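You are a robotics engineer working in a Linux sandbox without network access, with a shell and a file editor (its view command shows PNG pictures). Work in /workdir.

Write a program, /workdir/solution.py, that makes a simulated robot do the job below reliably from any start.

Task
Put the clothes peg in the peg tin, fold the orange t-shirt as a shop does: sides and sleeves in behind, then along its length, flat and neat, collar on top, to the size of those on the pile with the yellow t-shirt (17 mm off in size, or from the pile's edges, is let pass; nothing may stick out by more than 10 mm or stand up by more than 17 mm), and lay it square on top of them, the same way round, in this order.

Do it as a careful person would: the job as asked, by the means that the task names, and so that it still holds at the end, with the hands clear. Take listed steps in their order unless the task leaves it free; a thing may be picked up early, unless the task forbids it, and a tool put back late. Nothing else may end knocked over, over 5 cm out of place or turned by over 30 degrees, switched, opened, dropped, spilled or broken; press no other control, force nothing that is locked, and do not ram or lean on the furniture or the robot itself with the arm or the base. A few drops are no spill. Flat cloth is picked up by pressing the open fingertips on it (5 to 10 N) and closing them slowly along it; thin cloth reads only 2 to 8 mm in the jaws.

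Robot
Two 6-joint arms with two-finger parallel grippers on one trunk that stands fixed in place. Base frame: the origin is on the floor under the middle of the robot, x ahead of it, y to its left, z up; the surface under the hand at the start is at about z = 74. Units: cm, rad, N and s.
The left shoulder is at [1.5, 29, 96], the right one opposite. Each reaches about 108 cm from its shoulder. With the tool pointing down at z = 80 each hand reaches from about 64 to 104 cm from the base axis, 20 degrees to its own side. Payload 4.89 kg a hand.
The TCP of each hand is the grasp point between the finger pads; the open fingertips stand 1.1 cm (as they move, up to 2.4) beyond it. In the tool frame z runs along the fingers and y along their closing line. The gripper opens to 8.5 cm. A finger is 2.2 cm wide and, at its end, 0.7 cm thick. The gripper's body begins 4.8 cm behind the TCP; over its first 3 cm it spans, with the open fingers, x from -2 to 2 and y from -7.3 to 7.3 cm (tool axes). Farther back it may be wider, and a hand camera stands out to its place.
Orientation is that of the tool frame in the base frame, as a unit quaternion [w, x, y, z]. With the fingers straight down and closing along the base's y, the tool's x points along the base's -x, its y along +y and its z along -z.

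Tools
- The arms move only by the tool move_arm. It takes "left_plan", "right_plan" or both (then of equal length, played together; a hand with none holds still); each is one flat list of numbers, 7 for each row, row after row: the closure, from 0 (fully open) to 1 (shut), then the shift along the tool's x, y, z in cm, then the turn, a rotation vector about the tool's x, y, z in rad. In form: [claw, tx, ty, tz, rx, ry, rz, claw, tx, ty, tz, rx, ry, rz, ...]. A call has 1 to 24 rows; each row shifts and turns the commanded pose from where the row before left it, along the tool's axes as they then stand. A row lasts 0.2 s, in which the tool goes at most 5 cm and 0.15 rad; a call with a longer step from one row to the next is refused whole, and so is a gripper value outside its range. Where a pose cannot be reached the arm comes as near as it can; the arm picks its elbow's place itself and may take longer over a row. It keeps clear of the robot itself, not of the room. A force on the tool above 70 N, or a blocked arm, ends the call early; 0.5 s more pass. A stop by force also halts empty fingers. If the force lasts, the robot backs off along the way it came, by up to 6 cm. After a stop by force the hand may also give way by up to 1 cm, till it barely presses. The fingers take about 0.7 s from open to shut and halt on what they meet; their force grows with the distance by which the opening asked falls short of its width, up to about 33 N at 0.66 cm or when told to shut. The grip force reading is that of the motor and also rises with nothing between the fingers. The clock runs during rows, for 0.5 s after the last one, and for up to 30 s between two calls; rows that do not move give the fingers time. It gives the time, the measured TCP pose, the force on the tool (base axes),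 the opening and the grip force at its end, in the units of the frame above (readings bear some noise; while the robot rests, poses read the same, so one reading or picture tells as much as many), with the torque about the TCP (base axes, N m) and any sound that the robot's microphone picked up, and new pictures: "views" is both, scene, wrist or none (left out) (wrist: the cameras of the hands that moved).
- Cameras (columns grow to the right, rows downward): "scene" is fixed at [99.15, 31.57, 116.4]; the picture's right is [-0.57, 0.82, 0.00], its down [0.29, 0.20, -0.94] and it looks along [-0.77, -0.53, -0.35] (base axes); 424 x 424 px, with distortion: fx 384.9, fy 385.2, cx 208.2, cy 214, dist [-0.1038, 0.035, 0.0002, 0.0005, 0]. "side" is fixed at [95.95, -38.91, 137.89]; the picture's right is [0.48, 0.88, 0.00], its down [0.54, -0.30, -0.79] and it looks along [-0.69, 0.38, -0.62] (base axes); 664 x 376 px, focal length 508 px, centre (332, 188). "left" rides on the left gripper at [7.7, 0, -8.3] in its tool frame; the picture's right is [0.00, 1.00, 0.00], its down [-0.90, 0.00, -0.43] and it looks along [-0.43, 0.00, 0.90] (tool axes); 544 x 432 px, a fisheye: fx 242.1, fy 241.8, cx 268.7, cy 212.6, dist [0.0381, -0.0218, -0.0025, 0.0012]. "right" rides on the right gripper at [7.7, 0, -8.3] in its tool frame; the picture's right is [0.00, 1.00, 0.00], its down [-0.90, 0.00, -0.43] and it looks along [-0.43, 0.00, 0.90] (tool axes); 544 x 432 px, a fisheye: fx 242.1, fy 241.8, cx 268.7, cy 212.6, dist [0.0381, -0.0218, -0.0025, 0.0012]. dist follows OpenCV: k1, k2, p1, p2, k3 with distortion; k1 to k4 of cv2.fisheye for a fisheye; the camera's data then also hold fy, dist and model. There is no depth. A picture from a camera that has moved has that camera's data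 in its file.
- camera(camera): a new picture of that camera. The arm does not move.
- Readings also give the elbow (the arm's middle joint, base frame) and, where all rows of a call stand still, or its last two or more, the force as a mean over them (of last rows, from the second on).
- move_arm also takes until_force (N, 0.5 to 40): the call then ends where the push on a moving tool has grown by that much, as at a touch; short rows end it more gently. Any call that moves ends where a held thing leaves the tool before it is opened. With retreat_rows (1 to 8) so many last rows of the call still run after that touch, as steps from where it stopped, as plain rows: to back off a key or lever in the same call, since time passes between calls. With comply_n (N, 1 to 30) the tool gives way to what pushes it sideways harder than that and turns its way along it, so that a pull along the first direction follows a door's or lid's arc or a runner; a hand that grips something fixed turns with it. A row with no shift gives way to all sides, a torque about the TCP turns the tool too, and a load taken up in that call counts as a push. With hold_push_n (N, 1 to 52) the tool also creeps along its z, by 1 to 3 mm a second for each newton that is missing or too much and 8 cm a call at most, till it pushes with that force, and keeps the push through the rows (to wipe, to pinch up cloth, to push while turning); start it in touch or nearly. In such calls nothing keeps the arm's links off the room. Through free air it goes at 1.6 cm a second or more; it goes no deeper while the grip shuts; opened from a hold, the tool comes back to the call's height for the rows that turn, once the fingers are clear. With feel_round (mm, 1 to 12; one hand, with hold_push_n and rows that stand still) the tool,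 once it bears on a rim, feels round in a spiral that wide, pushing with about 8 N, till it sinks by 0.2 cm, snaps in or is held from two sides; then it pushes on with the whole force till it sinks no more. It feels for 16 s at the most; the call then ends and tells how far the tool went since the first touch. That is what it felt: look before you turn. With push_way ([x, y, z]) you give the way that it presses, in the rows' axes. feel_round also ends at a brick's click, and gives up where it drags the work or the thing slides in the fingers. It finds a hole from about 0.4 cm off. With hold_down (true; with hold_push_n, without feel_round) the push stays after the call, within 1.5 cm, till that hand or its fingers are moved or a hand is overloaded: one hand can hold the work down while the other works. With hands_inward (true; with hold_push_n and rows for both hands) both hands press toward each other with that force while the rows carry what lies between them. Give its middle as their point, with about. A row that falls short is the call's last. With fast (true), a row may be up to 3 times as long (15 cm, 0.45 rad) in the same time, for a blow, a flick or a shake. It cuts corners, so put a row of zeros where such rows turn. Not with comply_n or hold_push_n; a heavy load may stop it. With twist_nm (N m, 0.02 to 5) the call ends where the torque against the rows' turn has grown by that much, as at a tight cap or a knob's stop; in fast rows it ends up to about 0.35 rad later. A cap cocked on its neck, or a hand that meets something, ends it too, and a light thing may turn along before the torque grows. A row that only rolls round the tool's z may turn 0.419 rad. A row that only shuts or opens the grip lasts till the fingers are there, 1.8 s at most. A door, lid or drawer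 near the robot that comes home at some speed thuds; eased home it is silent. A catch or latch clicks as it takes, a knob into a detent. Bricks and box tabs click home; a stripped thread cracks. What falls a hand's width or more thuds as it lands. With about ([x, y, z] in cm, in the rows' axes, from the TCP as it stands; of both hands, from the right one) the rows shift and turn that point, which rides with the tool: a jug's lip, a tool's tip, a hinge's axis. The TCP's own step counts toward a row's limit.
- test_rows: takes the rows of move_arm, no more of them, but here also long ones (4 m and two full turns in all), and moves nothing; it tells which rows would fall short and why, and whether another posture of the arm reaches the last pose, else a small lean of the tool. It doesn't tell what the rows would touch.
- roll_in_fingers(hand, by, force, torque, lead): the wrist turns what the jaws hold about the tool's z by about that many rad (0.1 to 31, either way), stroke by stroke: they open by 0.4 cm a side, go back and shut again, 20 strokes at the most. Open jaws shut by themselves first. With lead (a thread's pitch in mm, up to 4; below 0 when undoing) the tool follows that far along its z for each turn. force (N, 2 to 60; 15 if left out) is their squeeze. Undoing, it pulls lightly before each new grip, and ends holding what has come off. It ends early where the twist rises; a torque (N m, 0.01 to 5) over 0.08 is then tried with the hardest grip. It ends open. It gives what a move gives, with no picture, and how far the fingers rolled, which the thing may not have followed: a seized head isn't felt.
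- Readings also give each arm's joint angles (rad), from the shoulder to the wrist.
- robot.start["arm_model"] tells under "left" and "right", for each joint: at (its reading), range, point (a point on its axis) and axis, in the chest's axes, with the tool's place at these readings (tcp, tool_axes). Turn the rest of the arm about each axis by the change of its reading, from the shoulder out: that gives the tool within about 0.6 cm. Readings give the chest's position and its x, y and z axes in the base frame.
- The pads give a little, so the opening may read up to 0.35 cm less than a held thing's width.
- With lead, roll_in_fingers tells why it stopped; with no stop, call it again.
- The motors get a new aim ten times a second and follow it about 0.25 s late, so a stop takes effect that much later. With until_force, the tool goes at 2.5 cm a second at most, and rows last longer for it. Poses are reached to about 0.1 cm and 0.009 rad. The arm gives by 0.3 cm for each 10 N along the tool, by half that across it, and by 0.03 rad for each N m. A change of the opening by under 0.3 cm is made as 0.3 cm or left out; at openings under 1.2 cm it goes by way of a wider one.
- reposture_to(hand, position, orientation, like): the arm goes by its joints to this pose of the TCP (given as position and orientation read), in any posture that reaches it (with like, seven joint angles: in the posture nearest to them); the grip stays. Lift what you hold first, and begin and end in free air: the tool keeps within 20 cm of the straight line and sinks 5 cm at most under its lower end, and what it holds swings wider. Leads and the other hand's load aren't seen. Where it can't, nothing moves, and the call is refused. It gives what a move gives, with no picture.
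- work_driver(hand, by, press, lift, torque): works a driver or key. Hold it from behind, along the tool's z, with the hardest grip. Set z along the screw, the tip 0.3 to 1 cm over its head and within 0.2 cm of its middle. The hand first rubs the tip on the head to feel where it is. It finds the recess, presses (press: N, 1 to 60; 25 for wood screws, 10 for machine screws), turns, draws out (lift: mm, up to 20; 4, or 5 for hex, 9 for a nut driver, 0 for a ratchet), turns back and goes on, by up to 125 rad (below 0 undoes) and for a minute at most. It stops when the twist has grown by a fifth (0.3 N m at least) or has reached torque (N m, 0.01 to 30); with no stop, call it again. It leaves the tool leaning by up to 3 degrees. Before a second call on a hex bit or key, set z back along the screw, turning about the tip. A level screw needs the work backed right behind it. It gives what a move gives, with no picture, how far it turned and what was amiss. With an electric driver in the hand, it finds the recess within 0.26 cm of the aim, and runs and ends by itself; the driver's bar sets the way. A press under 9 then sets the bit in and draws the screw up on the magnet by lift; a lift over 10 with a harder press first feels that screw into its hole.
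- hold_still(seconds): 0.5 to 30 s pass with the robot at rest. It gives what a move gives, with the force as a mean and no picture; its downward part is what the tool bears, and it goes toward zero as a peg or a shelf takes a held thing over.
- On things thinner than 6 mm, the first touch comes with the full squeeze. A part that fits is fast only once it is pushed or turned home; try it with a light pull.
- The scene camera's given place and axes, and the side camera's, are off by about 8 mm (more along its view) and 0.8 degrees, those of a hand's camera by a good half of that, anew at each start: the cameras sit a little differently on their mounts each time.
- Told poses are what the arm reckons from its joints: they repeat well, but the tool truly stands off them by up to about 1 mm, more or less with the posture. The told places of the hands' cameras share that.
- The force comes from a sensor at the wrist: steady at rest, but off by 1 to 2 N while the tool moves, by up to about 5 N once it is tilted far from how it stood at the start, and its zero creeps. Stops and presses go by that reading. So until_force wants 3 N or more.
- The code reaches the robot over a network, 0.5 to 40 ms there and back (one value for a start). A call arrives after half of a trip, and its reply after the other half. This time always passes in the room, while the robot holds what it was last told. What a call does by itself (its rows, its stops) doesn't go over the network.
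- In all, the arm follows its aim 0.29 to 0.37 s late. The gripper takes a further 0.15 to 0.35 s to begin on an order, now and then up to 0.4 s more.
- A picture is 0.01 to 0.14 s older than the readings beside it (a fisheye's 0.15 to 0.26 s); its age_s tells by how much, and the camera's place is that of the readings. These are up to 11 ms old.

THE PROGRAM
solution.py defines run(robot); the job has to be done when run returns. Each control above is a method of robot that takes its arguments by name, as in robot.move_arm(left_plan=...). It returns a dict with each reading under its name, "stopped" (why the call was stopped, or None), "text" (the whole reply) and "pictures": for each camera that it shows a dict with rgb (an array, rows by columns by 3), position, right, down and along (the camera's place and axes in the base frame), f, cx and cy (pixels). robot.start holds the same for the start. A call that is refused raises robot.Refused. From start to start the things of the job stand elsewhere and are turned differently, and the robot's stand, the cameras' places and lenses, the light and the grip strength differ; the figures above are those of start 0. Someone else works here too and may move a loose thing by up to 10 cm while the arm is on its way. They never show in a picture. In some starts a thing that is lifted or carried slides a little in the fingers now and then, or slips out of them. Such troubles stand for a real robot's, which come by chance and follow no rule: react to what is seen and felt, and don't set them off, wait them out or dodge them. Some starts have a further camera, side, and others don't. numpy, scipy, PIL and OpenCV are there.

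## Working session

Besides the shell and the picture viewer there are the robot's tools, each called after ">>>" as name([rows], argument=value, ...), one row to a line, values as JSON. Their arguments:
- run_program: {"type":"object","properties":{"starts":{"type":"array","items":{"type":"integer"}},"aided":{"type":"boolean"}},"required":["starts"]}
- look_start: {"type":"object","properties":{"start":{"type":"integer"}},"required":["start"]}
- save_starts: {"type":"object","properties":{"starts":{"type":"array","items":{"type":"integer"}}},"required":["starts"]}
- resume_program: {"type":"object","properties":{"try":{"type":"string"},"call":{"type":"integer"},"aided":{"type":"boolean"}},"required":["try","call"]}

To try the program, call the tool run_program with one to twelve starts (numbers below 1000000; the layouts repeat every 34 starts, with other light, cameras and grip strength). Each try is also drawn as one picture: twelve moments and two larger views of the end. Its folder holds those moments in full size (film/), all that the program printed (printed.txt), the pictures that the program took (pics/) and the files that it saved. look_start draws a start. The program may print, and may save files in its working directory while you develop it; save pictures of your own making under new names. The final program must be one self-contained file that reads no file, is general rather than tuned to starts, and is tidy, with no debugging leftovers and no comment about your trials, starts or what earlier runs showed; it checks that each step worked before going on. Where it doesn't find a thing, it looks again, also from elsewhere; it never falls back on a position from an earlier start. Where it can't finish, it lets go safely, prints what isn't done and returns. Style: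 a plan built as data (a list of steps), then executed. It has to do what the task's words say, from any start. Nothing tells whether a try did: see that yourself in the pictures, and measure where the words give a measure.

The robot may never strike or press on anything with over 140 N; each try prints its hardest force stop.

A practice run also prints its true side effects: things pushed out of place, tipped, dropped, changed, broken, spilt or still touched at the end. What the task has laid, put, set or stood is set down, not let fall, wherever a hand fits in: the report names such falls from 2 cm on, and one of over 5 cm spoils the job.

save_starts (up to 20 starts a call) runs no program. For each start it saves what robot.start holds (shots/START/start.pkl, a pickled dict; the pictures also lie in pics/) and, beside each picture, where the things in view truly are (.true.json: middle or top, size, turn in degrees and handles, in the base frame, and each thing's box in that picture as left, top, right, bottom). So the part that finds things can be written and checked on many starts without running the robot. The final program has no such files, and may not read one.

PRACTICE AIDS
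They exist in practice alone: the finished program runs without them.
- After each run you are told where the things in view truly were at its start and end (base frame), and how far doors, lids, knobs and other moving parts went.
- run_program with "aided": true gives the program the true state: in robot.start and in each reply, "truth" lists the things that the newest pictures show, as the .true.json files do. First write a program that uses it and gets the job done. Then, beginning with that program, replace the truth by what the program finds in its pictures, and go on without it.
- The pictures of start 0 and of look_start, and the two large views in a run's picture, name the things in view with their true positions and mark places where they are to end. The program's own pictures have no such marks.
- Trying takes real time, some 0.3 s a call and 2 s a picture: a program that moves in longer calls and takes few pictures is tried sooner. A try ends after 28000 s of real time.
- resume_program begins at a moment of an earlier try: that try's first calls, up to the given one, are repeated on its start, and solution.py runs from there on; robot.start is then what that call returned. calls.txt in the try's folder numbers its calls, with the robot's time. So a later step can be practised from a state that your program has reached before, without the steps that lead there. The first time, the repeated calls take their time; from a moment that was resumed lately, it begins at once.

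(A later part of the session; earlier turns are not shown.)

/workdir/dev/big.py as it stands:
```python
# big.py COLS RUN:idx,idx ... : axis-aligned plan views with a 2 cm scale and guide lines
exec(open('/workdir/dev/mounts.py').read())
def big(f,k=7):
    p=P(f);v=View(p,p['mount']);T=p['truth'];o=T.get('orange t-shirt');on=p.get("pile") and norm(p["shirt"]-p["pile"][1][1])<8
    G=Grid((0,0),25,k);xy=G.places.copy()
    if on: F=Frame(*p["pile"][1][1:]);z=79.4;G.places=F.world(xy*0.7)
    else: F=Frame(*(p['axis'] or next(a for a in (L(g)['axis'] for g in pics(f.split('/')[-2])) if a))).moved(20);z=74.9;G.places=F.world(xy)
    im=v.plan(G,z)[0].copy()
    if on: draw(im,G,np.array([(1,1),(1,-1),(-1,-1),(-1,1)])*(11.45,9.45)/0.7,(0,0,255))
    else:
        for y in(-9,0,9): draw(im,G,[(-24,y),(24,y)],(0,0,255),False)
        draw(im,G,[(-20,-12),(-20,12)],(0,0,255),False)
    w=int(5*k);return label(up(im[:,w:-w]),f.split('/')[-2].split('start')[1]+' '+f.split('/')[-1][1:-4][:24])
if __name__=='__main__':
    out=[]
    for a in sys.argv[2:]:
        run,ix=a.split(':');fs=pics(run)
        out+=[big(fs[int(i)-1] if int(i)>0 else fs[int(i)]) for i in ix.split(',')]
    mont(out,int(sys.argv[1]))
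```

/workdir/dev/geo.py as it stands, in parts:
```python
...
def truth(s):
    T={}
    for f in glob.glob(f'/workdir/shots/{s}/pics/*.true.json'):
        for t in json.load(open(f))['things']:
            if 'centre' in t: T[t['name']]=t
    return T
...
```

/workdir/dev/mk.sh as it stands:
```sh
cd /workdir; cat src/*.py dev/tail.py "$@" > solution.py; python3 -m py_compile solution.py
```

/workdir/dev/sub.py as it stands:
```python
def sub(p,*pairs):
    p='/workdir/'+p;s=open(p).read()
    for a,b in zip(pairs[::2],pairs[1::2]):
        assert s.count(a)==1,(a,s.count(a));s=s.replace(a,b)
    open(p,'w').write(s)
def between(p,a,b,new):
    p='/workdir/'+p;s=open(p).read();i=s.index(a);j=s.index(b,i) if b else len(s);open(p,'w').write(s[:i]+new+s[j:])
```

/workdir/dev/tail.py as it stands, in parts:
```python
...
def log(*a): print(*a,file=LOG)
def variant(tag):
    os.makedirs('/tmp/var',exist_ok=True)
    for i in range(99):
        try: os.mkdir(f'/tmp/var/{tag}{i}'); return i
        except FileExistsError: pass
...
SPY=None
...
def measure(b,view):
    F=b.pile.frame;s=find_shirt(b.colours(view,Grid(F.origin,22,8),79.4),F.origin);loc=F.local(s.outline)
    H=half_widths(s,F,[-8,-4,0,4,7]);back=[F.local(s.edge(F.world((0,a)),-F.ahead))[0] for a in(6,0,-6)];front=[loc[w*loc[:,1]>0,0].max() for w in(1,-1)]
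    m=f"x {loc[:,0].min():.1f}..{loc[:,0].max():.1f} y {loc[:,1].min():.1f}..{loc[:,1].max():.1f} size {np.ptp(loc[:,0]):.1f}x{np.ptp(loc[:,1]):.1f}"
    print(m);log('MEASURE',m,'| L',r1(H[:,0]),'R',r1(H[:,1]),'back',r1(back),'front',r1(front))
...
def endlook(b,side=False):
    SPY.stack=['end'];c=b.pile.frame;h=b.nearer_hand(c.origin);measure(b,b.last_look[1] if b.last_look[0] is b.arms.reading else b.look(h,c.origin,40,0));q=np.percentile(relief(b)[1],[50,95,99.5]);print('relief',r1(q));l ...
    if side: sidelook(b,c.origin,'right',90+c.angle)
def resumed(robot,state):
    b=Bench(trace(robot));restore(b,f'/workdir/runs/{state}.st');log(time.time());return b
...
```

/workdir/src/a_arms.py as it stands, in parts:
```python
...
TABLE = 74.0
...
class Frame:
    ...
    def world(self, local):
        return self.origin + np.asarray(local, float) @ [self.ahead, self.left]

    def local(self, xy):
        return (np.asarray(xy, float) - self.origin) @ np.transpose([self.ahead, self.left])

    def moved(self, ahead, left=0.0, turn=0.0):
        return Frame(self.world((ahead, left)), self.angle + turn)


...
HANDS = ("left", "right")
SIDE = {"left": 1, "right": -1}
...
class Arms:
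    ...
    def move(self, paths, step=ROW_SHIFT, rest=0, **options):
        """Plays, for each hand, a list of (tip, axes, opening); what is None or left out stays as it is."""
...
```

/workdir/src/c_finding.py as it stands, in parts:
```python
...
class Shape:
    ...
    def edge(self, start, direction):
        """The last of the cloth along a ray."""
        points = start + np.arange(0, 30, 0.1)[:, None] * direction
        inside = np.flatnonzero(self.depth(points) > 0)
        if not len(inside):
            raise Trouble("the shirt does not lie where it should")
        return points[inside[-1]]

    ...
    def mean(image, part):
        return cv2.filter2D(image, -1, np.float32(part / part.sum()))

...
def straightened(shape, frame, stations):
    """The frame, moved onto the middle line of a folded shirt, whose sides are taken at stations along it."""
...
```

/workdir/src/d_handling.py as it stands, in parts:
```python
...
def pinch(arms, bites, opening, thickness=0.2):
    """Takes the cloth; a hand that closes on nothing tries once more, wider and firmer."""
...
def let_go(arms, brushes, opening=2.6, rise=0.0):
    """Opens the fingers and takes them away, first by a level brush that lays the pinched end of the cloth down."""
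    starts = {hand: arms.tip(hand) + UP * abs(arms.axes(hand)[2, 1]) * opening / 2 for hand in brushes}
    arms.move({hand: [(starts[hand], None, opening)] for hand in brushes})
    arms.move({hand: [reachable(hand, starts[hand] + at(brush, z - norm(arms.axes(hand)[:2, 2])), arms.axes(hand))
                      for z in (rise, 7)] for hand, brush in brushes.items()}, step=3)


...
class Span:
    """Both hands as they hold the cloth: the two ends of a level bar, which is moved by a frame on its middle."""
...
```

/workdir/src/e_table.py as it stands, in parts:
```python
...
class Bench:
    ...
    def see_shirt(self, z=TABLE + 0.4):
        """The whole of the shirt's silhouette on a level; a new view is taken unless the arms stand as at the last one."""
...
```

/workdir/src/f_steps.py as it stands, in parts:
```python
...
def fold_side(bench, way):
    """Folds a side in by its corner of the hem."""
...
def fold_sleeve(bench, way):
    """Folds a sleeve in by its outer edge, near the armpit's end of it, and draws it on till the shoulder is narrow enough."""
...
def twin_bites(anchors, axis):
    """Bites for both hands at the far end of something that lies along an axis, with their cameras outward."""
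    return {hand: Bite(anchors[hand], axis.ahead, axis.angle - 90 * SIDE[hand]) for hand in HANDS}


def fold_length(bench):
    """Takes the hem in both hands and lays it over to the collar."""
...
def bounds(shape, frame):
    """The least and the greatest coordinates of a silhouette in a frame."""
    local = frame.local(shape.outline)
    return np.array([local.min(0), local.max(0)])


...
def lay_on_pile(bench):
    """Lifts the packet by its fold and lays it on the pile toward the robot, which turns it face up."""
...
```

View /workdir/dev/m.jpg

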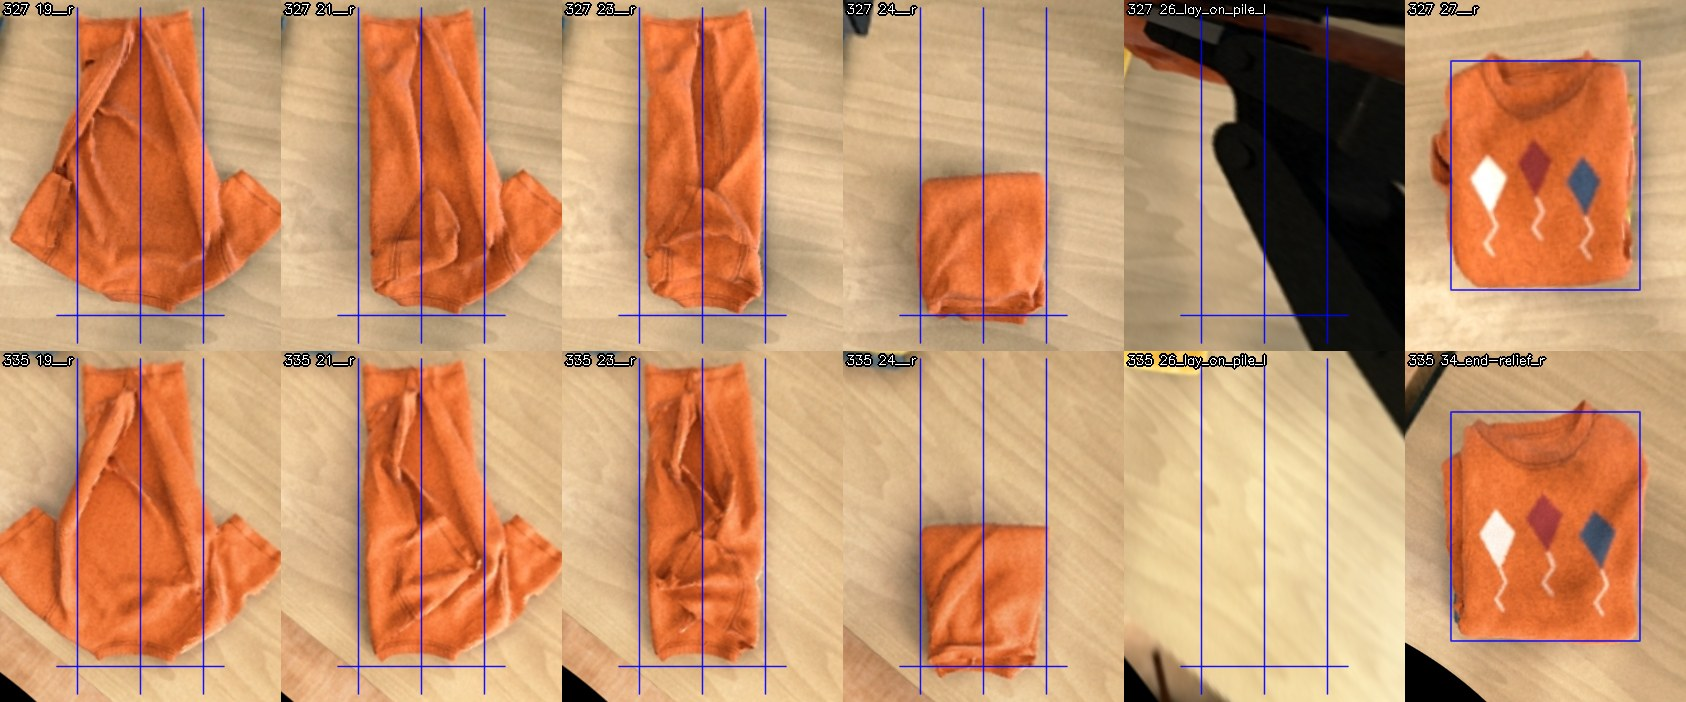

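```bash
cd /workdir; ls -lt --time-style=+%H:%M dev/x*.py dev/e*.py | awk '{print $6,$7,$5}' | tr '\n' ';'; echo; grep -l -i collar dev/x*.py dev/e*.py; for f in dev/x10.py dev/x11.py dev/x12.py dev/x14.py; do echo "## $f"; cut -c1-220 $f; done; ls -d runs/03[1-5]*
```

```text
04:29 dev/x0.py 92;03:44 dev/x14.py 561;02:00 dev/x13.py 1331;01:43 dev/x12.py 2435;01:35 dev/x11.py 1524;00:50 dev/x10.py 1616;00:35 dev/x9.py 668;00:31 dev/x8.py 1384;00:12 dev/x7.py 1142;23:46 dev/x6.py 341;23:40 dev/x5.py 153;23:36 dev/ends.py 1486;23:26 dev/x4.py 402;23:12 dev/x3.py 2030;22:59 dev/x2.py 647;22:07 dev/x1.py 464;20:53 dev/e9.py 1160;20:25 dev/e8.py 5959;20:21 dev/e7.py 1620;20:11 dev/endv.py 470;20:00 dev/e6.py 1719;19:36 dev/e5.py 3929;18:54 dev/e4.py 9994;18:35 dev/e3.py 2598;18:27 dev/e2.py 1239;18:23 dev/e1.py 684;
dev/e6.py
dev/e7.py
## dev/x10.py
PATHS=dict(direct=((-1.5,45.5),(5,39),(20,22)),edge=((-3,45.5),(-3,39),(17,21)),deep=((-6,45.5),(-6,28),(8,22),(20,15)))
VAR=[(e,p,0) for p in('direct','edge') for e in(-.3,.3,.9)]+[(.3,'deep',0),(.3,'direct',1)]
def hem_lay(bench,ease,path,fast):
    arms=bench.arms;shape=bench.see_shirt();hem=find_hem(shape);bites={};path=PATHS[path]
    for way in (1, -1):
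        side = hem.local(shape.edge(hem.world((-4, 0)), way * hem.left))[1] - way * 1.4
        anchor = shape.edge(hem.world((-8, side)), hem.ahead) - 2.2 * hem.ahead
        hand = "left" if way * hem.left[1] > 0 else "right"
        bites[hand] = bite(hand, anchor, hem.ahead, bearing(-way * hem.left))
    lay=Frame((bench.edge.origin[0]+3.5,bench.pile.frame.origin[1]-34),0)
    pinch(arms, bites, 3.2)
    span = Span(arms);hang = lay.moved(path[0][0])
    span.move([(Frame(span.frame.origin - 4 * hem.ahead, span.frame.angle), TABLE + 8), (hang.moved(14), TABLE + 31),(hang.moved(4), TABLE + 45.5), (hang, TABLE + 45.5)])
    span.tauten(17);taut=span.half;span.half-=ease
    span.move([(lay.moved(a),TABLE+h) for a,h in path],**(dict(step=12,fast=True) if fast else {}))
    span.half=taut-.9
    span.move([(lay.moved(a),TABLE+h) for a,h in ((33,6),(39.3,.7))],rest=1)
    let_go(arms, {hand: at(3 * lay.ahead, 0) for hand in HANDS})
    bench.shirt = lay.world((21, 0))
@guarded
def run(robot):
    k=variant('x10a_');V=VAR[k%len(VAR)];log('variant',k,V,time.time());print('variant',k,V)
    b=Bench(trace(robot));survey(b);snapshot(b);SPY.stack=['lay']
    stretch_out(b,b.see_shirt())
    for i in range(3): hem_lay(b,*V)
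    b.see_shirt()
## dev/x11.py
def lay_on_pile2(bench,BITE=3.8,C=('scene',)):
    arms = bench.arms
    bench.see_pile()
    shape = bench.see_shirt(TABLE + 1.1)
    axis = straightened(shape, bench.axis, (6, 9, 12, 15, 18))
    fold = np.mean([axis.local(shape.edge(axis.world((10, aside)), axis.ahead))[0] for aside in (-5, 0, 5)])
    top = np.mean([axis.local(shape.edge(axis.world((10, aside)), -axis.ahead))[0] for aside in (-6.3, 6.3)])
    length = fold - top;log('length',length,top)
    grip = axis.moved(top + BITE)
    B={hand: bite(hand, grip.world((0, 6.5 * SIDE[hand])), -axis.ahead, axis.angle-90,inward=-0.26 * SIDE[hand] * axis.left) for hand in HANDS}
    pinch(arms, {h:g._replace(axes=leaned(g.axes,9,axis.ahead)) for h,g in B.items()}, BITE + 1.6, 0.3)
    span = Span(arms, 15)
    span.half = 6.65
    span.move([(grip.moved(1.5), TABLE + 7), (grip.moved(10.5), TABLE + 18), (grip.moved(13.5), TABLE + 22),
               (grip.moved(11.5), TABLE + 27)], step=3.5);cam(bench,C)
    pile, top = bench.pile.frame, bench.pile.top
    span.move([(pile.moved(-length / 2), top + length - 1)], step=4);cam(bench,C)
    span.move([(pile.moved(2.5-length / 2), top + length - 5.5), (pile.moved(length / 2-6.5), top + 3.8),
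               (pile.moved(length / 2-BITE), top + 1.1)], step=3, rest=1);cam(bench,C)
    let_go(arms, {hand: at(3 * pile.ahead, 0.3) for hand in HANDS})
    bench.shirt = pile.origin
@guarded
def run(robot):
    b=resumed(robot,'025_start109',130)
    lay_on_pile2(b);stereo(b,b.pile.frame.origin);endlook(b,True)
## dev/x12.py
def fold_length1(bench,BITE=2.2,SHORT=-1.0,ARCH=.6):
    arms = bench.arms
    shape = bench.see_shirt(TABLE + 0.9)
    axis = straightened(shape, bench.axis, (7, 10, 13, 16, 30, 34, 38))
    axis = axis.moved(axis.local(shape.outline)[:, 0].min() - NECK_POINT[0])
    anchor=shape.edge(axis.world((30,0)),axis.ahead)-BITE*axis.ahead
    hand=bench.nearer_hand(anchor);grip=bite(hand,anchor,axis.ahead)
    pinch(arms,{hand:grip},BITE+1.2,.4)
    start,end=axis.local(anchor)[0],SHORT+BITE
    middle, radius = (start + end) / 2, (start - end) / 2
    ax=pointing_down(yaw_of(grip.axes))
    arms.move({hand:[reachable(hand,at(axis.world((middle + radius * np.cos(a),0)),TABLE+1.5+ARCH*radius*np.sin(a)),ax) for a in np.radians([30,60,90])]},step=3.5)
    cam(bench)
    arms.move({hand:[reachable(hand,at(axis.world((middle + radius * np.cos(a),0)),TABLE+1.5+ARCH*radius*np.sin(a)),ax) for a in np.radians([120,150])]+[reachable(hand,at(axis.world((end,0)),TABLE+1.8),ax)]},step=3.5,res
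    let_go(arms,{hand:at(-2.5*axis.ahead,0)})
    bench.axis, bench.shirt = axis, axis.world((10, 0))
def lay_on_pile1(bench,BITE=3.5):
    arms = bench.arms
    bench.see_pile()
    shape = bench.see_shirt(TABLE + 1.1)
    axis = straightened(shape, bench.axis, (6, 9, 12, 15, 18))
    fold = np.mean([axis.local(shape.edge(axis.world((10, aside)), axis.ahead))[0] for aside in (-5, 0, 5)])
    length = fold - axis.local(shape.outline)[:, 0].min() + 1.3
    grip = axis.moved(fold - BITE);hand='right';b=bite(hand,grip.origin,axis.ahead)
    pinch(arms,{hand:b},BITE+1.5,.4);yaw=yaw_of(b.axes)-axis.angle
    def go(st,**k): arms.move({hand:[reachable(hand,at(f.origin,z),pointing_down(yaw+f.angle)) for f,z in st]},**k)
    go([(grip.moved(-1.5), TABLE + 7), (grip.moved(-10.5), TABLE + 18), (grip.moved(-13.5), TABLE + 22),(grip.moved(-11.5), TABLE + 27)], step=3.5)
    cam(bench)
    pile, top = bench.pile.frame, bench.pile.top
    go([(pile.moved(length / 2), top + length - 1.5)], step=4);cam(bench)
    go([(pile.moved(length / 2 - 2.5), top + length - 6), (pile.moved(7.5 - length / 2), top + 3.8),(pile.moved(4.3 - length / 2), top + 1.1)], step=3, rest=1);cam(bench)
    let_go(arms, {hand: at(-3.5 * pile.ahead, 0.3)})
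    bench.shirt = pile.origin
LOUD+=['fold_length1','lay_on_pile1']
@guarded
def run(robot):
    b=resumed(robot,'025_start109',119)
    fold_length1(b);lay_on_pile1(b);endlook(b);stereo(b,b.pile.frame.origin)
## dev/x14.py
def corners(F):
    t=SPY.truth['orange t-shirt'];c=np.array(t['own_corners']+[t['neck']]);return np.round(np.c_[F.local(c[:,:2]),c[:,2]-74],1).tolist()
@guarded
def run(robot):
    b=resumed(robot,'037_start208/state128_8');mv=Span.move
    def move(s,stations,**o):
        for st in stations:
            mv(s,[st],**{k:v for k,v in o.items() if k!='rest'});cam(b,('scene',));log('ST',SPY.last['clock'],round(st[1]-74,1),corners(s.frame),[fmt(b.arms.axes(h)) for h in HANDS])
    Span.move=move
    lay_on_pile(b);log('END',corners(b.pile.frame));endlook(b)
runs/031_start109
runs/032_start109
runs/033_start109
runs/034_start109
runs/035_start109
```

```bash
cd /workdir; for r in 032 033 034 035; do echo $r $(grep -o 'def lay_on_pile[12]' runs/${r}_start109/solution.py); ls runs/${r}_start109/*.pkl | xargs -n1 basename | tr '\n' ' '; echo; done; grep -E '^ST|^END' runs/038_start208/log.txt | cut -c1-200; cat dev/crop.py; grep -E 'l:z|MEAS' runs/033_start109/log.txt runs/034_start109/log.txt | cut -c1-250
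```

```text
032 def lay_on_pile2
p01__l.pkl p02__r.pkl 
033 def lay_on_pile2
p01__l.pkl p02__r.pkl 
034 def lay_on_pile2
p01__l.pkl p02__r.pkl p03__s.pkl p04__s.pkl p05__s.pkl p06_stereo_l.pkl p07_stereo_l.pkl p08_end_l.pkl p09_end_r.pkl 
035 def lay_on_pile1
p01_fold_length_r.pkl p02_fold_length_s.pkl p03_lay_on_pile_l.pkl p04_lay_on_pile_r.pkl p05_lay_on_pile_s.pkl p06_lay_on_pile_s.pkl p07_lay_on_pile_s.pkl 
ST 265.0 7.0 [[-14.9, 0.9, 1.3], [-14.5, -1.4, 0.4], [-6.5, 5.2, 1.9], [-6.7, -3.8, 0.5], [-15.8, -0.7, 0.2]] ['yaw-50,lean10', 'yaw130,lean0']
ST 266.6 18.0 [[-3.9, 3.4, 1.1], [-2.1, -1.1, 0.7], [-0.6, 5.7, 7.8], [1.0, -3.3, 6.8], [-3.7, 0.3, 0.2]] ['yaw-50,lean16', 'yaw130,lean0']
ST 267.7 22.0 [[-3.4, 3.6, 4.9], [-1.8, -1.5, 4.6], [-0.6, 5.7, 11.6], [1.1, -3.3, 10.6], [0.2, 0.2, 1.7]] ['yaw-50,lean18', 'yaw130,lean0']
ST 268.9 27.0 [[-3.6, 4.0, 9.9], [-2.1, -1.4, 9.6], [-0.7, 5.6, 16.6], [0.9, -3.1, 15.6], [0.8, 0.4, 6.6]] ['yaw-50,lean22', 'yaw130,lean0']
ST 272.7 24.0 [[0.0, 6.5, 6.1], [-0.3, -1.6, 6.9], [-0.2, 5.6, 13.7], [2.3, -2.2, 11.6], [3.4, 0.5, 4.4]] ['yaw-103,lean20', 'yaw77,lean22']
ST 273.9 19.5 [[1.4, 6.9, 4.2], [1.2, -2.0, 4.3], [-1.3, 5.2, 8.8], [2.7, -2.1, 7.0], [4.1, 0.1, 0.3]] ['yaw-103,lean12', 'yaw77,lean16']
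ST 276.1 7.1 [[13.1, 7.3, 4.3], [12.8, -2.3, 4.6], [8.6, 4.9, 5.3], [12.4, -2.6, 6.8], [16.3, -0.2, 1.1]] ['yaw-103,lean0', 'yaw77,lean0']
ST 277.2 4.4 [[14.9, 7.1, 4.6], [13.9, -2.4, 4.9], [10.0, 4.9, 5.2], [12.8, -2.7, 7.3], [18.8, -0.2, 3.2]] ['yaw-103,lean0', 'yaw77,lean0']
END [[7.6, 6.7, 4.6], [6.2, -2.8, 4.9], [2.4, 4.6, 5.0], [4.7, -3.0, 7.3], [10.8, -0.9, 4.3]]
# crop.py RUN COLS : fixed-camera pictures cropped round the shirt, hand pictures as plans
exec(open('/workdir/dev/mounts.py').read())
def crop(f,c=None,r=30,n=300):
    p=P(f);T=p['truth']['orange t-shirt'];c=np.array(T['centre']) if c is None else c;name=f.split('/')[-2][9:]+' '+f.split('/')[-1][:-4]
    if f[-5]!='s': return label(up(View(p,p['mount']).plan(Grid(c,r,(n-.5)/2/r),TABLE+.5)[0]),name)
    uv=project(p,c);k=p['f']*r/norm(c-p['position']);M=np.float32([[2*k/n,0,uv[0]-k],[0,2*k/n,uv[1]-k]])
    return label(cv2.warpAffine(p['rgb'][:,:,::-1],M,(n,n),flags=cv2.WARP_INVERSE_MAP|cv2.INTER_CUBIC),name)
if __name__=='__main__':
    fs=[f for r in sys.argv[2:] for f in pics(r) if 'survey' not in f and 'peg' not in f]
    mont([crop(f) for f in fs],int(sys.argv[1]))
runs/033_start109/log.txt:     l:z74.7 w0.44 r:z74.7 w0.48 T[[37.5,-38.9,74.5],[38.6,-44.2,74.8],[44.1,-34.0,75.9],[46.4,-43.3,75.0]] n[37.5,-42.0,74.2] top77.9 o0.24
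runs/034_start109/log.txt:     l:z74.7 w0.44 r:z74.7 w0.44 T[[37.7,-38.5,74.4],[39.1,-44.5,75.2],[44.4,-33.9,75.8],[46.7,-43.1,75.0]] n[37.6,-41.9,74.2] top77.9 o0.23
runs/034_start109/log.txt:     l:z86.1 w2.65 r:z86.0 w2.65 T[[73.5,2.5,79.9],[75.2,-1.9,79.9],[48.7,-3.4,76.0],[53.7,-12.1,74.9]] n[44.2,-13.2,74.2] top83.7 o0.42
runs/034_start109/log.txt:MEASURE x -21.4..10.9 y -18.8..8.8 size 32.2x27.5 top 83.7 mean 77.4 | L [4.0, 5.5, 6.9, 8.4, 8.8] R [13.7, 9.5, 8.8, 7.9, 8.7] back [-2.8, -14.7, -21.3] front [10.8, 10.9] corners [[-25.7, -7.7], [-18.6, -20.4], [10.8, -7.0
```

```bash
cd /workdir; sed -i 's/c=None,r=30,n=300/c=None,r=float(__import__("os").environ.get("R",30)),n=360/' dev/crop.py; R=17 python3 dev/crop.py 5 038_start208
```

```text
(no output)
```

View /workdir/dev/m.jpg

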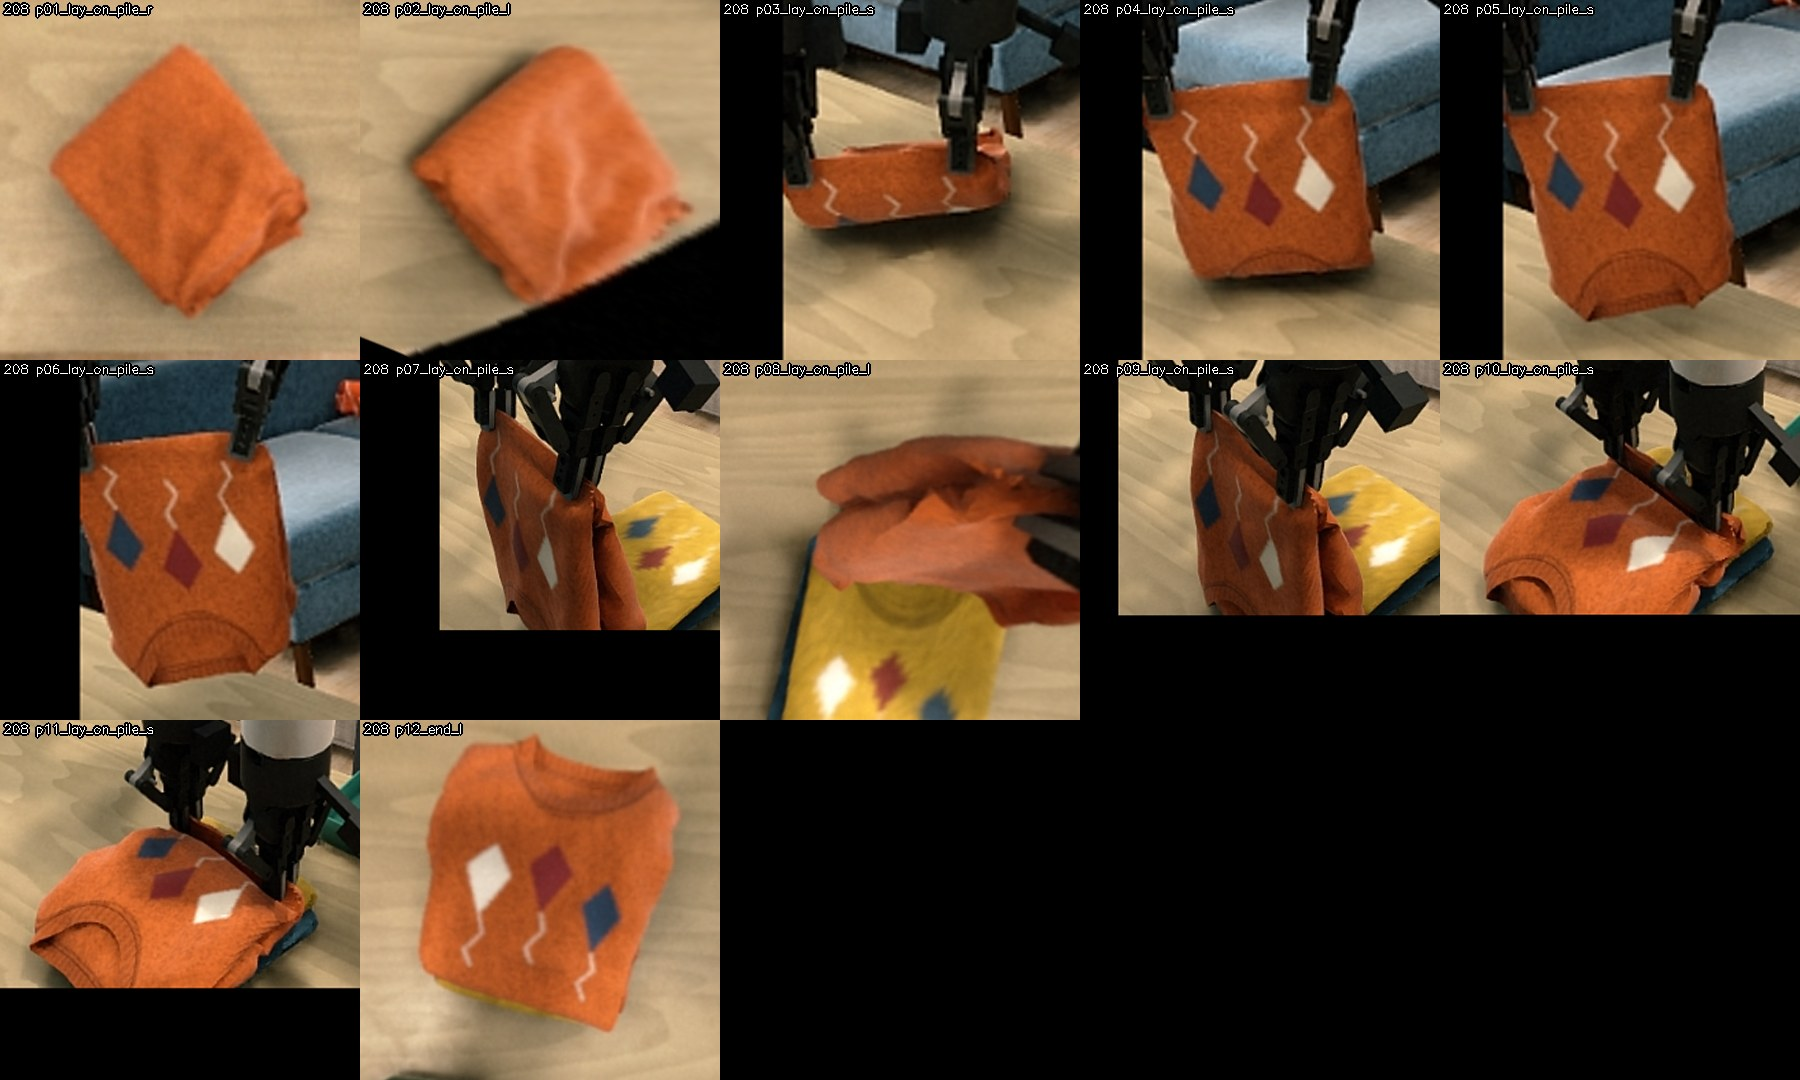

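```bash
cd /workdir; grep -l truly runs/041_start327/* 2>/dev/null; ls runs/041_start327 | grep state; sed -n '/== 8/,$p' runs/041_start327/log.txt | cut -c1-170; tail -32 runs/041_start327/calls.txt | cut -c1-110; ls runs/041_start335 | grep state;  grep -n -B1 -A3 '^1[23][0-9]' runs/041_start335/calls.txt | cut -c1-80 | sed -n 8,24p
```

```text
state000_0.st
state014_1.st
state032_2.st
state079_3.st
state089_4.st
state099_5.st
state112_6.st
state125_7.st
state135_8.st
state150_99.st
== 8 lay the shirt square on the pile
[135] 261.1s lay_on_pile
   see_shirt -> S([49.1, -42.6],370)
   pic p25_lay_on_pile_r
   find_pile -> P(F([68.2, -7.4],-6.9),[21.7, 17.8, 77.8])
   straightened -> F([39.3, -43.8],7.8)
  [137] 264.3s pinch {l:B([54.5, -35.1],out10) r:B([56.8, -47.8],out10)} 5.00 0.40
     easiest_axes -> {l:yaw-80,lean4 r:yaw100,lean0}
       l:z74.9 w0.68 r:z74.9 w0.72
   pic p26_lay_on_pile_l
   find_pile -> None
  [145] 285.5s let_go {l:[-3.47, 0.42] r:[-3.47, 0.42]}
       l:z85.7 w2.6 r:z85.8 w2.56
 pic p27__r
 see_shirt -> S([68.6, -6.7],417,UP)
 lies_square -> False
[150] 295.0s <lambda>
   half_widths -> [[9.1, 8.5], [10.0, 7.8], [11.2, 8.9], [11.0, 8.9], [9.9, 8.2]]
MEASURE x -11.3..12.2 y -9.2..11.3 size 23.5x20.5 | L [9.1, 10.0, 11.2, 11.0, 9.9] R [8.5, 7.8, 8.9, 8.9, 8.2] back [-11.2, -11.1, -10.6] front [12.2, 12.2]
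  [150] 295.0s relief
     pic p28_end-relief_r
     pic p29_end-relief_r
RELIEF [80.5, 81.7, 81.7]
1798434842.8842142
123 234.8 s move_arm
124 237.3 s move_arm
125 237.3 s camera
126 241.2 s move_arm
127 242.3 s move_arm
128 244.7 s move_arm
129 246.8 s move_arm
130 251.2 s move_arm
131 252.5 s move_arm
132 255.0 s move_arm
133 258.6 s move_arm
134 261.1 s move_arm
135 261.1 s camera
136 264.3 s move_arm
137 264.3 s camera
138 269.4 s move_arm
139 270.5 s move_arm
140 272.9 s move_arm
141 275.4 s move_arm
142 278.4 s move_arm
143 282.1 s move_arm
144 282.1 s camera
145 285.5 s move_arm
146 288.0 s move_arm
147 289.7 s move_arm
148 292.5 s move_arm
149 295.0 s move_arm
150 295.1 s camera
151 297.5 s move_arm
152 297.5 s camera
153 299.3 s move_arm
154 299.3 s camera
state000_0.st
state014_1.st
state032_2.st
state079_3.st
state091_4.st
state102_5.st
state115_6.st
state128_7.st
state139_8.st
state155_9.st
state169_99.st
126:126 232.4 s move_arm
127:127 234.8 s move_arm
128:128 234.8 s camera
129:129 239.3 s move_arm
130:130 240.4 s move_arm
131:131 242.6 s move_arm
132:132 243.7 s move_arm
133:133 245.7 s move_arm
134:134 250.0 s move_arm
135:135 251.4 s move_arm
136:136 252.9 s move_arm
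137:137 256.7 s move_arm
138:138 259.1 s move_arm
139:139 259.2 s camera
140-140 262.1 s move_arm
141-141 262.2 s camera
142-142 267.8 s move_arm
```

```bash
cd /workdir; cat > dev/x15.py <<'E'
def corners(F):
    t=SPY.truth['orange t-shirt'];c=np.array(t['own_corners']+[t['neck']]);return np.round(np.c_[F.local(c[:,:2]),c[:,2]-74],1).tolist()
def packet(bench):
    shape = bench.see_shirt(TABLE + 1.1)
    axis = straightened(shape, bench.axis, (6, 9, 12, 15, 18))
    if abs(bench.axis.local(axis.world((12, 0)))[1]) < 1.5:
        axis = bench.axis
    fold = np.mean([axis.local(shape.edge(axis.world((10, aside)), axis.ahead))[0] for aside in (-5, 0, 5)])
    return shape,axis,fold
def quick(bench,step=4.8,aside=6.5,BITE=3.5,wide=.15,lift=3):
    arms = bench.arms;shape,axis,fold=packet(bench)
    length = fold - bounds(shape, axis)[0, 0] + 1.3
    grip = axis.moved(fold - BITE)
    pinch(arms, twin_bites({hand: grip.world((0, aside * SIDE[hand])) for hand in HANDS}, axis), BITE + 1.5, 0.4)
    span = Span(arms);span.half = aside+wide
    pile, top = bench.pile.frame, bench.pile.top;t=SPY.last['clock']
    span.move([(grip.moved(-1.5), TABLE + 7), (grip.moved(-8), TABLE + 17)], step=3.5)
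    span.move([(grip.moved(-9), top + length - 1.5),(pile.moved(length / 2), top + length - 1.5),(pile.moved(length / 2 - 2.5), top + length - 6)], step=step,**(dict(fast=True) if step>5 else {}))
    span.move([(pile.moved(7.0 - length / 2), top + 3.8),(pile.moved(3.8 - length / 2), top + 1.1)], step=3, rest=1)
    log('took',SPY.last['clock']-t)
    let_go(arms, dict.fromkeys(HANDS, -3.5 * pile.ahead), rise=0.3)
    bench.shirt = pile.origin
def finish(b):
    b.see_shirt(b.pile.top+1.6);print('END',corners(b.pile.frame));log('END',corners(b.pile.frame));endlook(b)
@guarded
def run(robot):
    k=variant('x15_');b=resumed(robot,'041_start327/state135_8')
    V=[dict(),dict(step=10),dict(aside=5.0),dict(BITE=5.5)][k];print(V)
    quick(b,**V);finish(b)
E
sh dev/mk.sh dev/x15.py
```

```text
(no output)
```

>>> resume_program(try="041_start327", call=134, aided=true)

```text
start 327: the program ran to its end; ended at 296 s after 18 calls; force stops 0; side effects: none; picture: runs/042_start327/film.png
truly, at the start (base frame, cm): clothes peg middle [45.2, -6.9, 74.8], turned 49.0 degrees; peg tin top [37.3, 9.0, 74.4], turned -85.0 degrees; orange t-shirt middle [45.4, -35.4, 77.2], its own corners (two of the hem, then the upper outer ends) [[38.3, -38.9, 74.1], [44.6, -35.4, 74.1], [53.8, -42.6, 74.1], [37.3, -30.5, 74.1]], the middle of its top edge [54.0, -34.2, 74.5], 21% lying open; folded yellow t-shirt middle [68.1, -7.5, 77.1], turned -98.0 degrees; peg tin middle [37.3, 9.0, 76.0], turned -85.0 degrees; folded blue t-shirt middle [69.1, -7.8, 75.0], turned -100.0 degrees; mug middle [60.0, 33.0, 80.7], turned -70.0 degrees; miniature fireplace middle [79.2, -64.0, 81.5], turned -84.0 degrees; kettle switch middle [74.3, 32.3, 79.8], turned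 to 0.0 degrees (shut 0.0, open 14.0); miniature television middle [63.5, -66.0, 76.7], turned -86.0 degrees; miniature window shade middle [71.3, -64.0, 75.4], turned -88.0 degrees; kettle lid middle [84.1, 37.5, 97.5], turned to -0.0 degrees (shut 0.0, open 82.0); kettle middle [84.0, 34.7, 87.4], turned -90.0 degrees
truly, at the end (base frame, cm): clothes peg middle [37.3, 9.1, 75.2], turned -40.0 degrees; peg tin top [37.3, 9.0, 74.4], turned -85.0 degrees; orange t-shirt middle [69.1, -6.5, 79.3], its own corners (two of the hem, then the upper outer ends) [[77.6, 1.6, 74.3], [73.9, -12.7, 78.5], [72.8, -3.2, 79.5], [77.7, -7.3, 79.3]], the middle of its top edge [80.4, -10.4, 76.3], 31% lying open; folded yellow t-shirt middle [68.1, -7.5, 77.1], turned -98.0 degrees; folded blue t-shirt middle [69.1, -7.8, 75.0], turned -100.0 degrees; mug middle [60.0, 33.0, 80.7], turned -70.0 degrees; kettle lid middle [84.1, 37.5, 97.5], turned to -0.0 degrees (shut 0.0, open 82.0); mug middle [60.0, 49.0, 80.7], turned -120.0 degrees; kettle switch middle [74.3, 32.3, 79.8], turned to 0.0 degrees (shut 0.0, open 14.0); kettle middle [84.0, 34.7, 87.4], turned -90.0 degrees; teaspoon middle [59.0, 61.0, 76.7], turned 170.0 degrees; kettle base middle [84.0, 37.8, 77.1], turned -90.0 degrees; peg tin middle [37.3, 9.0, 76.0], turned -85.0 degrees
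truly, parts that move: kettle switch turns from 0 (shut) to 14 (open) degrees: 0 at the start, 0 to 0 on the way, 0 at the end; kettle lid turns from 0 (shut) to 82 (open) degrees: -0 at the start, -0 to -0 on the way, -0 at the end
{}
END [[8.3, 10.0, 0.3], [6.5, -4.7, 4.5], [4.2, 4.6, 5.5], [9.5, 1.2, 5.3], [12.6, -1.5, 2.3]]
x -9.9..12.8 y -9.7..11.5 size 22.8x21.3
relief [80.9, 81.6, 81.6]
```

```bash
cd /workdir; python3 - <<'E'
import sys;sys.path.insert(0,'dev')
from sub import *
sub('dev/x15.py',"V=[dict(),dict(step=10),dict(aside=5.0),dict(BITE=5.5)][k]","V=[0,dict(aside=4.6,step=3.5),dict(BITE=6,step=3.5)][k]")
E
sh dev/mk.sh dev/x15.py
```

```text
(no output)
```

>>> resume_program(try="041_start327", call=134, aided=true)

```text
start 327: the program ran to its end; ended at 300 s after 21 calls; force stops 0; side effects: none; picture: runs/043_start327/film.png
truly, at the start (base frame, cm): clothes peg middle [45.2, -6.9, 74.8], turned 49.0 degrees; peg tin top [37.3, 9.0, 74.4], turned -85.0 degrees; orange t-shirt middle [45.4, -35.4, 77.2], its own corners (two of the hem, then the upper outer ends) [[38.3, -38.9, 74.1], [44.6, -35.4, 74.1], [53.8, -42.6, 74.1], [37.3, -30.5, 74.1]], the middle of its top edge [54.0, -34.2, 74.5], 21% lying open; folded yellow t-shirt middle [68.1, -7.5, 77.1], turned -98.0 degrees; peg tin middle [37.3, 9.0, 76.0], turned -85.0 degrees; folded blue t-shirt middle [69.1, -7.8, 75.0], turned -100.0 degrees; mug middle [60.0, 33.0, 80.7], turned -70.0 degrees; miniature fireplace middle [79.2, -64.0, 81.5], turned -84.0 degrees; kettle switch middle [74.3, 32.3, 79.8], turned to 0.0 degrees (shut 0.0, open 14.0); miniature television middle [63.5, -66.0, 76.7], turned -86.0 degrees; miniature window shade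 middle [71.3, -64.0, 75.4], turned -88.0 degrees; kettle lid middle [84.1, 37.5, 97.5], turned to -0.0 degrees (shut 0.0, open 82.0); kettle middle [84.0, 34.7, 87.4], turned -90.0 degrees
truly, at the end (base frame, cm): clothes peg middle [37.3, 9.1, 75.2], turned -40.0 degrees; peg tin top [37.3, 9.0, 74.4], turned -85.0 degrees; orange t-shirt middle [66.9, -5.8, 79.5], its own corners (two of the hem, then the upper outer ends) [[74.0, 2.9, 75.9], [73.8, -10.8, 78.5], [72.9, -3.0, 80.0], [71.2, -8.1, 81.7]], the middle of its top edge [76.6, -7.3, 78.3], 27% lying open; folded yellow t-shirt middle [68.1, -7.5, 77.1], turned -98.0 degrees; folded blue t-shirt middle [69.1, -7.8, 75.0], turned -100.0 degrees; mug middle [60.0, 33.0, 80.7], turned -70.0 degrees; kettle lid middle [84.1, 37.5, 97.5], turned to -0.0 degrees (shut 0.0, open 82.0); mug middle [60.0, 49.0, 80.7], turned -120.0 degrees; kettle switch middle [74.3, 32.3, 79.8], turned to 0.0 degrees (shut 0.0, open 14.0); kettle middle [84.0, 34.7, 87.4], turned -90.0 degrees; teaspoon middle [59.0, 61.0, 76.7], turned 170.0 degrees; kettle base middle [84.0, 37.8, 77.1], turned -90.0 degrees; peg tin middle [37.3, 9.0, 76.0], turned -85.0 degrees
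truly, parts that move: kettle switch turns from 0 (shut) to 14 (open) degrees: 0 at the start, 0 to 0 on the way, 0 at the end; kettle lid turns from 0 (shut) to 82 (open) degrees: -0 at the start, -0 to -0 on the way, -0 at the end
{'aside': 4.6, 'step': 3.5}
END [[4.5, 10.8, 1.9], [6.1, -2.8, 4.5], [4.2, 4.8, 6.0], [3.2, -0.5, 7.7], [8.5, 1.0, 4.3]]
x -12.5..10.3 y -8.4..12.5 size 22.7x20.9
relief [80.8, 82.2, 82.3]
```

>>> resume_program(try="041_start327", call=134, aided=true)

```text
start 327: the program ran to its end; ended at 304 s after 23 calls; force stops 0; side effects: none; picture: runs/044_start327/film.png
truly, at the start (base frame, cm): clothes peg middle [45.2, -6.9, 74.8], turned 49.0 degrees; peg tin top [37.3, 9.0, 74.4], turned -85.0 degrees; orange t-shirt middle [45.4, -35.4, 77.2], its own corners (two of the hem, then the upper outer ends) [[38.3, -38.9, 74.1], [44.6, -35.4, 74.1], [53.8, -42.6, 74.1], [37.3, -30.5, 74.1]], the middle of its top edge [54.0, -34.2, 74.5], 21% lying open; folded yellow t-shirt middle [68.1, -7.5, 77.1], turned -98.0 degrees; peg tin middle [37.3, 9.0, 76.0], turned -85.0 degrees; folded blue t-shirt middle [69.1, -7.8, 75.0], turned -100.0 degrees; mug middle [60.0, 33.0, 80.7], turned -70.0 degrees; miniature fireplace middle [79.2, -64.0, 81.5], turned -84.0 degrees; kettle switch middle [74.3, 32.3, 79.8], turned to 0.0 degrees (shut 0.0, open 14.0); miniature television middle [63.5, -66.0, 76.7], turned -86.0 degrees; miniature window shade middle [71.3, -64.0, 75.4], turned -88.0 degrees; kettle lid middle [84.1, 37.5, 97.5], turned to -0.0 degrees (shut 0.0, open 82.0); kettle middle [84.0, 34.7, 87.4], turned -90.0 degrees
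truly, at the end (base frame, cm): clothes peg middle [37.3, 9.1, 75.2], turned -40.0 degrees; peg tin top [37.3, 9.0, 74.4], turned -85.0 degrees; orange t-shirt middle [63.9, -6.1, 79.3], its own corners (two of the hem, then the upper outer ends) [[72.5, 0.0, 78.7], [71.1, -10.1, 78.4], [68.0, -1.5, 79.1], [68.4, -8.4, 80.5]], the middle of its top edge [76.3, -7.8, 78.3], 28% lying open; folded yellow t-shirt middle [68.0, -7.5, 77.1], turned -98.0 degrees; folded blue t-shirt middle [69.1, -7.8, 75.0], turned -100.0 degrees; mug middle [60.0, 33.0, 80.7], turned -70.0 degrees; kettle lid middle [84.1, 37.5, 97.5], turned to -0.0 degrees (shut 0.0, open 82.0); mug middle [60.0, 49.0, 80.7], turned -120.0 degrees; kettle switch middle [74.3, 32.3, 79.8], turned to 0.0 degrees (shut 0.0, open 14.0); kettle middle [84.0, 34.7, 87.4], turned -90.0 degrees; teaspoon middle [59.0, 61.0, 76.7], turned 170.0 degrees; kettle base middle [84.0, 37.8, 77.1], turned -90.0 degrees; peg tin middle [37.3, 9.0, 76.0], turned -85.0 degrees
truly, parts that move: kettle switch turns from 0 (shut) to 14 (open) degrees: 0 at the start, 0 to 0 on the way, 0 at the end; kettle lid turns from 0 (shut) to 82 (open) degrees: -0 at the start, -0 to -0 on the way, -0 at the end
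{'BITE': 6, 'step': 3.5}
END [[3.4, 7.7, 4.7], [3.4, -2.4, 4.4], [-0.8, 5.7, 5.1], [0.5, -1.1, 6.5], [8.2, 0.5, 4.3]]
x -14.1..8.6 y -8.8..10.5 size 22.8x19.3
relief [80.9, 81.5, 81.6]
```

```bash
cd /workdir; cat > dev/x16.py <<'E'
def corners(F):
    t=SPY.truth['orange t-shirt'];c=np.array(t['own_corners']+[t['neck']]);return np.round(np.c_[F.local(c[:,:2]),c[:,2]-74],1).tolist()
def tell(b,tag,z=74.8,F=None):
    b.see_shirt(z);m=f'{tag} {corners(F or b.axis)}'.replace(', ',',');print(m);log(m)
def finish(b):
    tell(b,'END',b.pile.top+1.6,b.pile.frame);measure(b,b.last_look[1])
def folds(b,sides=(1,-1),sleeves=(1,-1),after=None):
    tell(b,'flat')
    for w in sides: fold_side(b,w)
    tell(b,'sides')
    for w in sleeves: fold_sleeve(b,w)
    tell(b,'strip')
    if after: after(b)
    fold_length(b);tell(b,'packet');lay_on_pile(b);finish(b)
E
cat > dev/x17.py <<'E'
@guarded
def run(robot):
    b=resumed(robot,'041_start327/state079_3')
    folds(b,(-1,1),(-1,1))
E
sh dev/mk.sh dev/x16.py dev/x17.py
```

```text
(no output)
```

>>> resume_program(try="041_start327", call=78, aided=true)

```text
start 327: the program ran to its end; ended at 296 s after 73 calls; force stops 0; side effects: none; picture: runs/045_start327/film.png
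truly, at the start (base frame, cm): clothes peg middle [45.2, -6.9, 74.8], turned 49.0 degrees; peg tin top [37.3, 9.0, 74.4], turned -85.0 degrees; orange t-shirt middle [45.4, -35.4, 77.2], its own corners (two of the hem, then the upper outer ends) [[38.3, -38.9, 74.1], [44.6, -35.4, 74.1], [53.8, -42.6, 74.1], [37.3, -30.5, 74.1]], the middle of its top edge [54.0, -34.2, 74.5], 21% lying open; folded yellow t-shirt middle [68.1, -7.5, 77.1], turned -98.0 degrees; peg tin middle [37.3, 9.0, 76.0], turned -85.0 degrees; folded blue t-shirt middle [69.1, -7.8, 75.0], turned -100.0 degrees; mug middle [60.0, 33.0, 80.7], turned -70.0 degrees; miniature fireplace middle [79.2, -64.0, 81.5], turned -84.0 degrees; kettle switch middle [74.3, 32.3, 79.8], turned to 0.0 degrees (shut 0.0, open 14.0); miniature television middle [63.5, -66.0, 76.7], turned -86.0 degrees; miniature window shade middle [71.3, -64.0, 75.4], turned -88.0 degrees; kettle lid middle [84.1, 37.5, 97.5], turned to -0.0 degrees (shut 0.0, open 82.0); kettle middle [84.0, 34.7, 87.4], turned -90.0 degrees
truly, at the end (base frame, cm): clothes peg middle [37.3, 9.1, 75.2], turned -40.0 degrees; peg tin top [37.3, 9.0, 74.4], turned -85.0 degrees; orange t-shirt middle [67.9, -6.6, 79.8], its own corners (two of the hem, then the upper outer ends) [[74.4, -5.9, 79.1], [72.7, -10.4, 79.9], [73.8, -3.0, 81.6], [73.1, -7.3, 81.2]], the middle of its top edge [79.9, -8.8, 77.8], 27% lying open; mug middle [60.0, 33.0, 80.7], turned -70.0 degrees; kettle lid middle [84.1, 37.5, 97.5], turned to -0.0 degrees (shut 0.0, open 82.0); mug middle [60.0, 49.0, 80.7], turned -120.0 degrees; kettle switch middle [74.3, 32.3, 79.8], turned to 0.0 degrees (shut 0.0, open 14.0); kettle middle [84.0, 34.7, 87.4],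 turned -90.0 degrees; folded yellow t-shirt middle [68.1, -7.5, 77.1], turned -98.0 degrees; kettle base middle [84.0, 37.8, 77.1], turned -90.0 degrees; teaspoon middle [59.0, 61.0, 76.7], turned 170.0 degrees; folded blue t-shirt middle [69.1, -7.8, 75.0], turned -100.0 degrees
truly, parts that move: kettle switch turns from 0 (shut) to 14 (open) degrees: 0 at the start, 0 to 0 on the way, 0 at the end; kettle lid turns from 0 (shut) to 82 (open) degrees: -0 at the start, -0 to -0 on the way, -0 at the end
flat [[42.1,15.3,0.6],[41.8,-15.4,1.3],[7.0,-20.3,1.4],[5.5,13.1,1.7],[-0.4,-0.5,0.6]]
sides [[42.0,-0.6,1.8],[41.6,-0.9,1.4],[13.2,-19.9,0.1],[8.8,12.7,1.3],[1.2,0.1,0.6]]
strip [[41.7,-0.4,2.0],[41.5,-0.9,1.4],[8.8,3.4,1.8],[8.4,0.2,1.0],[0.2,-0.6,0.2]]
packet [[1.4,0.5,1.1],[1.4,-1.0,0.4],[7.4,4.5,1.4],[7.2,0.8,0.9],[-1.3,-0.3,0.3]]
END [[5.9,2.2,5.1],[4.8,-2.4,5.9],[5.0,5.0,7.6],[4.8,0.7,7.2],[11.7,0.0,3.8]]
x -10.9..12.2 y -8.7..9.8 size 23.1x18.5
```

```bash
cd /workdir; ls runs/045_start327/*.pkl | wc -l; python3 dev/big.py 6 045_start327:1,2,3,5,7,8
```

```text
11
```

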